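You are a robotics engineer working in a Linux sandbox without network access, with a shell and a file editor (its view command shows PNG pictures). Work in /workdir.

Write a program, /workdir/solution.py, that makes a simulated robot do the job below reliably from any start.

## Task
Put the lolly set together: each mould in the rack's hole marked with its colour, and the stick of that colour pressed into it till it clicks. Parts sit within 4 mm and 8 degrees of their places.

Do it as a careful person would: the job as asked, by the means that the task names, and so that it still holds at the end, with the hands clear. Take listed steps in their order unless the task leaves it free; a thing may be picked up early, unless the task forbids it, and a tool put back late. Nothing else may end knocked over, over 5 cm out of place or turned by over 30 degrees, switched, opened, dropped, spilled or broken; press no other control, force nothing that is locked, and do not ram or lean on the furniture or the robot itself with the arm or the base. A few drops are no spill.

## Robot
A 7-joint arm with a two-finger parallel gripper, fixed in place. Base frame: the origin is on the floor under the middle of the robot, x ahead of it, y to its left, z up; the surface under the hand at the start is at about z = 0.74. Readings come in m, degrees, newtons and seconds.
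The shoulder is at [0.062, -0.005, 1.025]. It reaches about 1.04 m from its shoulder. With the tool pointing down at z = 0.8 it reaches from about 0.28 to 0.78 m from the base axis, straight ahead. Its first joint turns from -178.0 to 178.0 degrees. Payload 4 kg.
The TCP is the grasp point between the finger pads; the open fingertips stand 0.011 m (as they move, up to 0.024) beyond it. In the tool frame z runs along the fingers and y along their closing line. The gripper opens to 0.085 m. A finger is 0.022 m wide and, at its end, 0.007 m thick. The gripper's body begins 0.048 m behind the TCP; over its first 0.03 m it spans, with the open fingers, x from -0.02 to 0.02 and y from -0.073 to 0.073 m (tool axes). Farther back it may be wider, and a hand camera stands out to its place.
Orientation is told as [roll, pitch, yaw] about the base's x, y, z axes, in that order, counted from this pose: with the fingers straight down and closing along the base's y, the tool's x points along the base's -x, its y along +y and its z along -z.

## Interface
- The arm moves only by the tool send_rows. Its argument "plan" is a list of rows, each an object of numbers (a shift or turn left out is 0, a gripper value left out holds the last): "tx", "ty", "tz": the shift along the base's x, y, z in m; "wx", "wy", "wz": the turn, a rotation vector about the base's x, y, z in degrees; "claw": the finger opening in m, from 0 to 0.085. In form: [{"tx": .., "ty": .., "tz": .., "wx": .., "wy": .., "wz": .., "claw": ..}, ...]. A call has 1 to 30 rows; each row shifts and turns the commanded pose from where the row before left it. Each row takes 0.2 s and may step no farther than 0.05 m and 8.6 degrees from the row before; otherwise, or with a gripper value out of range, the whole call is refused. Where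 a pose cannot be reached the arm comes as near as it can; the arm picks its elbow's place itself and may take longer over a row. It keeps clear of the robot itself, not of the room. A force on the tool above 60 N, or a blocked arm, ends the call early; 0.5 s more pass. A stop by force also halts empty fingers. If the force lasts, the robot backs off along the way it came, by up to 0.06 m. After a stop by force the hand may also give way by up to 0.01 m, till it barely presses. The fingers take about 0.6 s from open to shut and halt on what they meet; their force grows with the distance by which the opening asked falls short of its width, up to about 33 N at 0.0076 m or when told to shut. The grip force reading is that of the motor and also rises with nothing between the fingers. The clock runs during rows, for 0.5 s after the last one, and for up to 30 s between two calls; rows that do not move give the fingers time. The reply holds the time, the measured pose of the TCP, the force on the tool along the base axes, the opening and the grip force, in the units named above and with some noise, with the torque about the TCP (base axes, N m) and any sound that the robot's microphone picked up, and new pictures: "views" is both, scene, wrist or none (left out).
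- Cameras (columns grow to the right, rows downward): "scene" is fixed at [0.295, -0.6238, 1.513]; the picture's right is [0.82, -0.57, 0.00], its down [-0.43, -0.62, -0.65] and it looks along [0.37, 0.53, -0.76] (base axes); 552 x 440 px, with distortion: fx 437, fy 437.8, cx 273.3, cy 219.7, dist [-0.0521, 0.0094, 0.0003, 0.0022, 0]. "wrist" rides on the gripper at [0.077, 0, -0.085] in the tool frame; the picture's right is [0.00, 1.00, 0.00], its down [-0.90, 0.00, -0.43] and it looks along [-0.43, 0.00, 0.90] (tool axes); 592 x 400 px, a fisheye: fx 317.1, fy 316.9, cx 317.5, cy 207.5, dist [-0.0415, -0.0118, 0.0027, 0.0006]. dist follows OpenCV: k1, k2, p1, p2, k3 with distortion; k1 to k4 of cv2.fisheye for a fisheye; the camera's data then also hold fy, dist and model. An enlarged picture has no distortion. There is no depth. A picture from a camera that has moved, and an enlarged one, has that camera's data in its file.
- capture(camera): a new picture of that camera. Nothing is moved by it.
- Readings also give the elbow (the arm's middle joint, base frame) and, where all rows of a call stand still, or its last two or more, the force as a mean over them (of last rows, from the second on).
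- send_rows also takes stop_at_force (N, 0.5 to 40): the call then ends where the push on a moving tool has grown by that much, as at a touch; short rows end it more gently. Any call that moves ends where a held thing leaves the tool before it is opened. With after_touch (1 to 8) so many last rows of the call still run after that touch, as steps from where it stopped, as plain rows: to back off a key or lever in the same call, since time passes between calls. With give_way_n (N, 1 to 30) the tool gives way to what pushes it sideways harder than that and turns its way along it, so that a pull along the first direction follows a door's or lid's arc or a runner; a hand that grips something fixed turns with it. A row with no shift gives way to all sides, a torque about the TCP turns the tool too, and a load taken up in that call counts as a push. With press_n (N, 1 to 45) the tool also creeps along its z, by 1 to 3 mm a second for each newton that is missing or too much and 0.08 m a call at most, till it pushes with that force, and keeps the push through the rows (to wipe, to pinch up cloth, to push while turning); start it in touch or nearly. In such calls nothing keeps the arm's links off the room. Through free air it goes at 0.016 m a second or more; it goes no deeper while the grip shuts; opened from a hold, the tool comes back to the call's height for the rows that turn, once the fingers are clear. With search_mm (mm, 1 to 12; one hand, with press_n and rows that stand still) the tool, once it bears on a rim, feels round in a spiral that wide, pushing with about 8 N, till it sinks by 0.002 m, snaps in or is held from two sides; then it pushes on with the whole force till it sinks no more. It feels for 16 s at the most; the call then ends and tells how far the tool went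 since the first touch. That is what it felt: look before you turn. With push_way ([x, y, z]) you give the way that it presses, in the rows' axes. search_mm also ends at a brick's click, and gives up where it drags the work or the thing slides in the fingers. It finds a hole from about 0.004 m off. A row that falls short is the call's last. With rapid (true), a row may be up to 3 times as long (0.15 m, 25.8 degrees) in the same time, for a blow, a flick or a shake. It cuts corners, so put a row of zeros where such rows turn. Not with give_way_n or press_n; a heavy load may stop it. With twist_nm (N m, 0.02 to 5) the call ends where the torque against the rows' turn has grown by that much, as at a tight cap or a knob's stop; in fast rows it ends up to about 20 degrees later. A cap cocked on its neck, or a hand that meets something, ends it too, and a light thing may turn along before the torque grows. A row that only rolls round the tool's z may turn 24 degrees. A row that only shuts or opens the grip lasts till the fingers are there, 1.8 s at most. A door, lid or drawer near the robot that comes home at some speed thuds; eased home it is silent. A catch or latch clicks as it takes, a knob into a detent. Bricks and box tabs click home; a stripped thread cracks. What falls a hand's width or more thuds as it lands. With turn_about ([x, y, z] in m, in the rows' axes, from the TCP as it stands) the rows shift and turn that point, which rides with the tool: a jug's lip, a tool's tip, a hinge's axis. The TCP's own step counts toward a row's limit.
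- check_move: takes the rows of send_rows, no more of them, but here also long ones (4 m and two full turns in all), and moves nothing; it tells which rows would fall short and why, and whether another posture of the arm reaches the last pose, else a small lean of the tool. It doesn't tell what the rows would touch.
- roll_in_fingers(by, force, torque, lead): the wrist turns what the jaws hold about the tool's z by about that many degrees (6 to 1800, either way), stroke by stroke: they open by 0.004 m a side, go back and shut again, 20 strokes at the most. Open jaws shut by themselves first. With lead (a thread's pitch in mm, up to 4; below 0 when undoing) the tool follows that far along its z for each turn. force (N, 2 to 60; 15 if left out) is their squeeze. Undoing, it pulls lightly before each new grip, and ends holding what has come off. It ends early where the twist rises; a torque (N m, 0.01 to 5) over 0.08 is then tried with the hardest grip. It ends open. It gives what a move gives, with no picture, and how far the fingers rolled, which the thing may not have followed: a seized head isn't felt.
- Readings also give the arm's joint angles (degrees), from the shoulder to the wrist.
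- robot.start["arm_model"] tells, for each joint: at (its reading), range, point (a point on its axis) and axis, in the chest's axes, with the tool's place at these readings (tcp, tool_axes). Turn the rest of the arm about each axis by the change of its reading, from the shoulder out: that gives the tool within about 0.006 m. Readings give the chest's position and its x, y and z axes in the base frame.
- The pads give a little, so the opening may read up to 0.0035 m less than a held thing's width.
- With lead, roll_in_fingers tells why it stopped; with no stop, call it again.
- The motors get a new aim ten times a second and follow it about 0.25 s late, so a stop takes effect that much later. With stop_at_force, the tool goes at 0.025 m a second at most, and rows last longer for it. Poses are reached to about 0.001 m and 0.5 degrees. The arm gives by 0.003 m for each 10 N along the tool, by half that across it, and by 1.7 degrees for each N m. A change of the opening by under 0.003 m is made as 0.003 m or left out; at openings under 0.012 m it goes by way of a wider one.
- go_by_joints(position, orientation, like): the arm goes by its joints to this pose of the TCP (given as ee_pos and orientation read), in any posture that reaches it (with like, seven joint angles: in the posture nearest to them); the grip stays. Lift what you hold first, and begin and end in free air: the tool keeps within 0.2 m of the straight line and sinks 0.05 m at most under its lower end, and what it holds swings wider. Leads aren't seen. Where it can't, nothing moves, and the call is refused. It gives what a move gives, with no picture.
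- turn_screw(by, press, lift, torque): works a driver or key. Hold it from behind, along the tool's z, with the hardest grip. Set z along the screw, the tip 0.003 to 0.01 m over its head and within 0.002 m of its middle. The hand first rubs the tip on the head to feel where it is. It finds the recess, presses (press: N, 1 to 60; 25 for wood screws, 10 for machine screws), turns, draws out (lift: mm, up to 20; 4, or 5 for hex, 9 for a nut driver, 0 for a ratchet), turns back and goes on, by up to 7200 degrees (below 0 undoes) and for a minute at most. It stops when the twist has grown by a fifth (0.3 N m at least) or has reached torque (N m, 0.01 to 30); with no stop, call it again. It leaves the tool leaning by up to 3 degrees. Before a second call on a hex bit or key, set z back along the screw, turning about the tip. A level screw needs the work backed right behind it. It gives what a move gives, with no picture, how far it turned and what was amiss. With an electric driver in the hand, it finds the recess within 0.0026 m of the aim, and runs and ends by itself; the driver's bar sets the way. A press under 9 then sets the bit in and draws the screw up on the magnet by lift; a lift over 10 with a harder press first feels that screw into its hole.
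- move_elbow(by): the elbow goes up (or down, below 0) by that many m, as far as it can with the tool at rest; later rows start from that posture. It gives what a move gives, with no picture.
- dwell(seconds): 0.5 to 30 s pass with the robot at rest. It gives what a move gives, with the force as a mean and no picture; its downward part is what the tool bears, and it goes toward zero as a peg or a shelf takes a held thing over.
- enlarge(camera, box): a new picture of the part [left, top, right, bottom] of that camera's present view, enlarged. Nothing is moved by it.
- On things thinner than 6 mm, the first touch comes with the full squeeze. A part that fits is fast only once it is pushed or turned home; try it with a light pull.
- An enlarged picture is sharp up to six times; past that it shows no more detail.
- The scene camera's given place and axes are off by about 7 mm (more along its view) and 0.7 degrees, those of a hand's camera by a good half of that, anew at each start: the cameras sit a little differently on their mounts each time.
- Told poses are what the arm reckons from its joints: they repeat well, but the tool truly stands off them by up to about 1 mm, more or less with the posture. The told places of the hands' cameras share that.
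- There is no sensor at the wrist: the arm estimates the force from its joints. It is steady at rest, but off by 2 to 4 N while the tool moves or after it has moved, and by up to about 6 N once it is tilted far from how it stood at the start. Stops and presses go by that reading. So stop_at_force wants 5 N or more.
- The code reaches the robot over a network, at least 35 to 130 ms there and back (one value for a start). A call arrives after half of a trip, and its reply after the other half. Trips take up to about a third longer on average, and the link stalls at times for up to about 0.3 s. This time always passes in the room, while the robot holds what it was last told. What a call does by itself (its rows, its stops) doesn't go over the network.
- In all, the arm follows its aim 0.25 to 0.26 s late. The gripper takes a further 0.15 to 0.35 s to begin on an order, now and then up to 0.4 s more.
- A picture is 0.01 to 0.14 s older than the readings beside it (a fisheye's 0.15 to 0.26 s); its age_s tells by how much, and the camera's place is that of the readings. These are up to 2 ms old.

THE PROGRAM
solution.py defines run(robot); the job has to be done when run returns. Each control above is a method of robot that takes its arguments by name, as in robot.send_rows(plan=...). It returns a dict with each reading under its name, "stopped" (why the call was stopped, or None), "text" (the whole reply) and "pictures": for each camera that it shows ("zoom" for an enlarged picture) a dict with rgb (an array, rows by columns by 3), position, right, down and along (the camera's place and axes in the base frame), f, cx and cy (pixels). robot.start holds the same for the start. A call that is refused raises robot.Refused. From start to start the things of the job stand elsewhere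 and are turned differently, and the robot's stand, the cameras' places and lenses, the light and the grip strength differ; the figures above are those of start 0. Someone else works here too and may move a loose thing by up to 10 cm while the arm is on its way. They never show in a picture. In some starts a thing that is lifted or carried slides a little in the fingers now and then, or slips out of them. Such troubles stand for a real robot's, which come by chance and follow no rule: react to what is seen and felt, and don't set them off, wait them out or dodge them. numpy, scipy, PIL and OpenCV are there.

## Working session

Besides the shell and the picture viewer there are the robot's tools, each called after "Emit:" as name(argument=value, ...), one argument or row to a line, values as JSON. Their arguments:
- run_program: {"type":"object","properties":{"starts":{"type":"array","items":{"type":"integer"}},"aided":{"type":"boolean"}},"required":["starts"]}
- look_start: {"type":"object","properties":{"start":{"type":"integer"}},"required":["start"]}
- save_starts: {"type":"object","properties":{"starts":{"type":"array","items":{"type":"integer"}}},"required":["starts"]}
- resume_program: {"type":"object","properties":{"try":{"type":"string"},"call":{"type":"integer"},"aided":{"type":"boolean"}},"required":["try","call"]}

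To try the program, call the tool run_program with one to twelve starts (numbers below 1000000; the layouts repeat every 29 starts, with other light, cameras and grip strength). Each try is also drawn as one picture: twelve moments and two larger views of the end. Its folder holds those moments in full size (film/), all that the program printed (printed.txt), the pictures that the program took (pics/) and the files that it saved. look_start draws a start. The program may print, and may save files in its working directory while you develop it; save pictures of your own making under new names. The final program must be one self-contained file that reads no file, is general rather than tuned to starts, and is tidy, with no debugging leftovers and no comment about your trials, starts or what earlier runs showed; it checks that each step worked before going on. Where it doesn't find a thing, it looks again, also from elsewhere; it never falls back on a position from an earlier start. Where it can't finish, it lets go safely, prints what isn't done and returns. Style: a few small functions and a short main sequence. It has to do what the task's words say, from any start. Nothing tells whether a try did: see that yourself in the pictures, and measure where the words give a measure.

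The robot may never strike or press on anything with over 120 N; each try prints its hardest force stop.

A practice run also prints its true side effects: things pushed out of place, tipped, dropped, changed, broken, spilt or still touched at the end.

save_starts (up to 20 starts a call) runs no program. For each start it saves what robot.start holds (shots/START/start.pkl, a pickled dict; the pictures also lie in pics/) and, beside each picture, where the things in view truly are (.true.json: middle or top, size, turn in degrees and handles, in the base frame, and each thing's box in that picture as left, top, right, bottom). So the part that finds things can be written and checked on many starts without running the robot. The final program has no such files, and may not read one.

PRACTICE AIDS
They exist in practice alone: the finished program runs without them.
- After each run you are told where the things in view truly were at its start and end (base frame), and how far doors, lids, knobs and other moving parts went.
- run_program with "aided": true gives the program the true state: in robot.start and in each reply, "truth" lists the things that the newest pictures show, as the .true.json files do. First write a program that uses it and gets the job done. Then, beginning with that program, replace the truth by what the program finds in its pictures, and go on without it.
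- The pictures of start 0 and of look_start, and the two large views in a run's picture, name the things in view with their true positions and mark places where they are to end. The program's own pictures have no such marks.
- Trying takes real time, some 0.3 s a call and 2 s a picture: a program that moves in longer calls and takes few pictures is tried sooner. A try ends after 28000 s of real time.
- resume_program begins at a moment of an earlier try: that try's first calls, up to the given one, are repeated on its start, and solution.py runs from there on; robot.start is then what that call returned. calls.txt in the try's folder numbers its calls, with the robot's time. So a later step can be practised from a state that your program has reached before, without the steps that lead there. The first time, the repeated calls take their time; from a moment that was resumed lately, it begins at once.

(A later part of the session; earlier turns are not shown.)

View /workdir/dev/a.png

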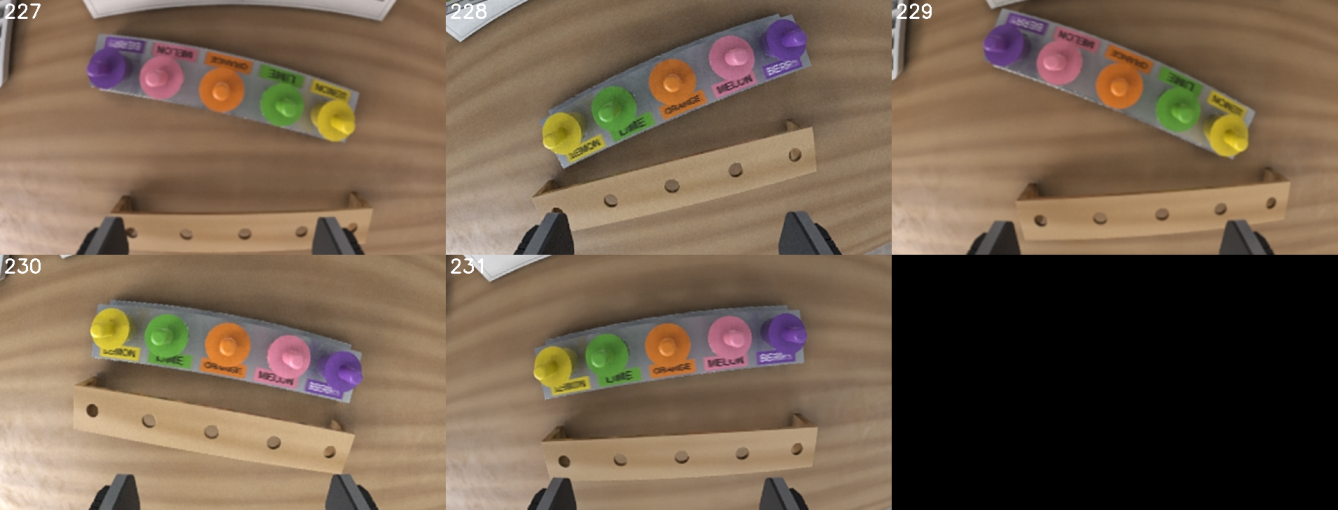

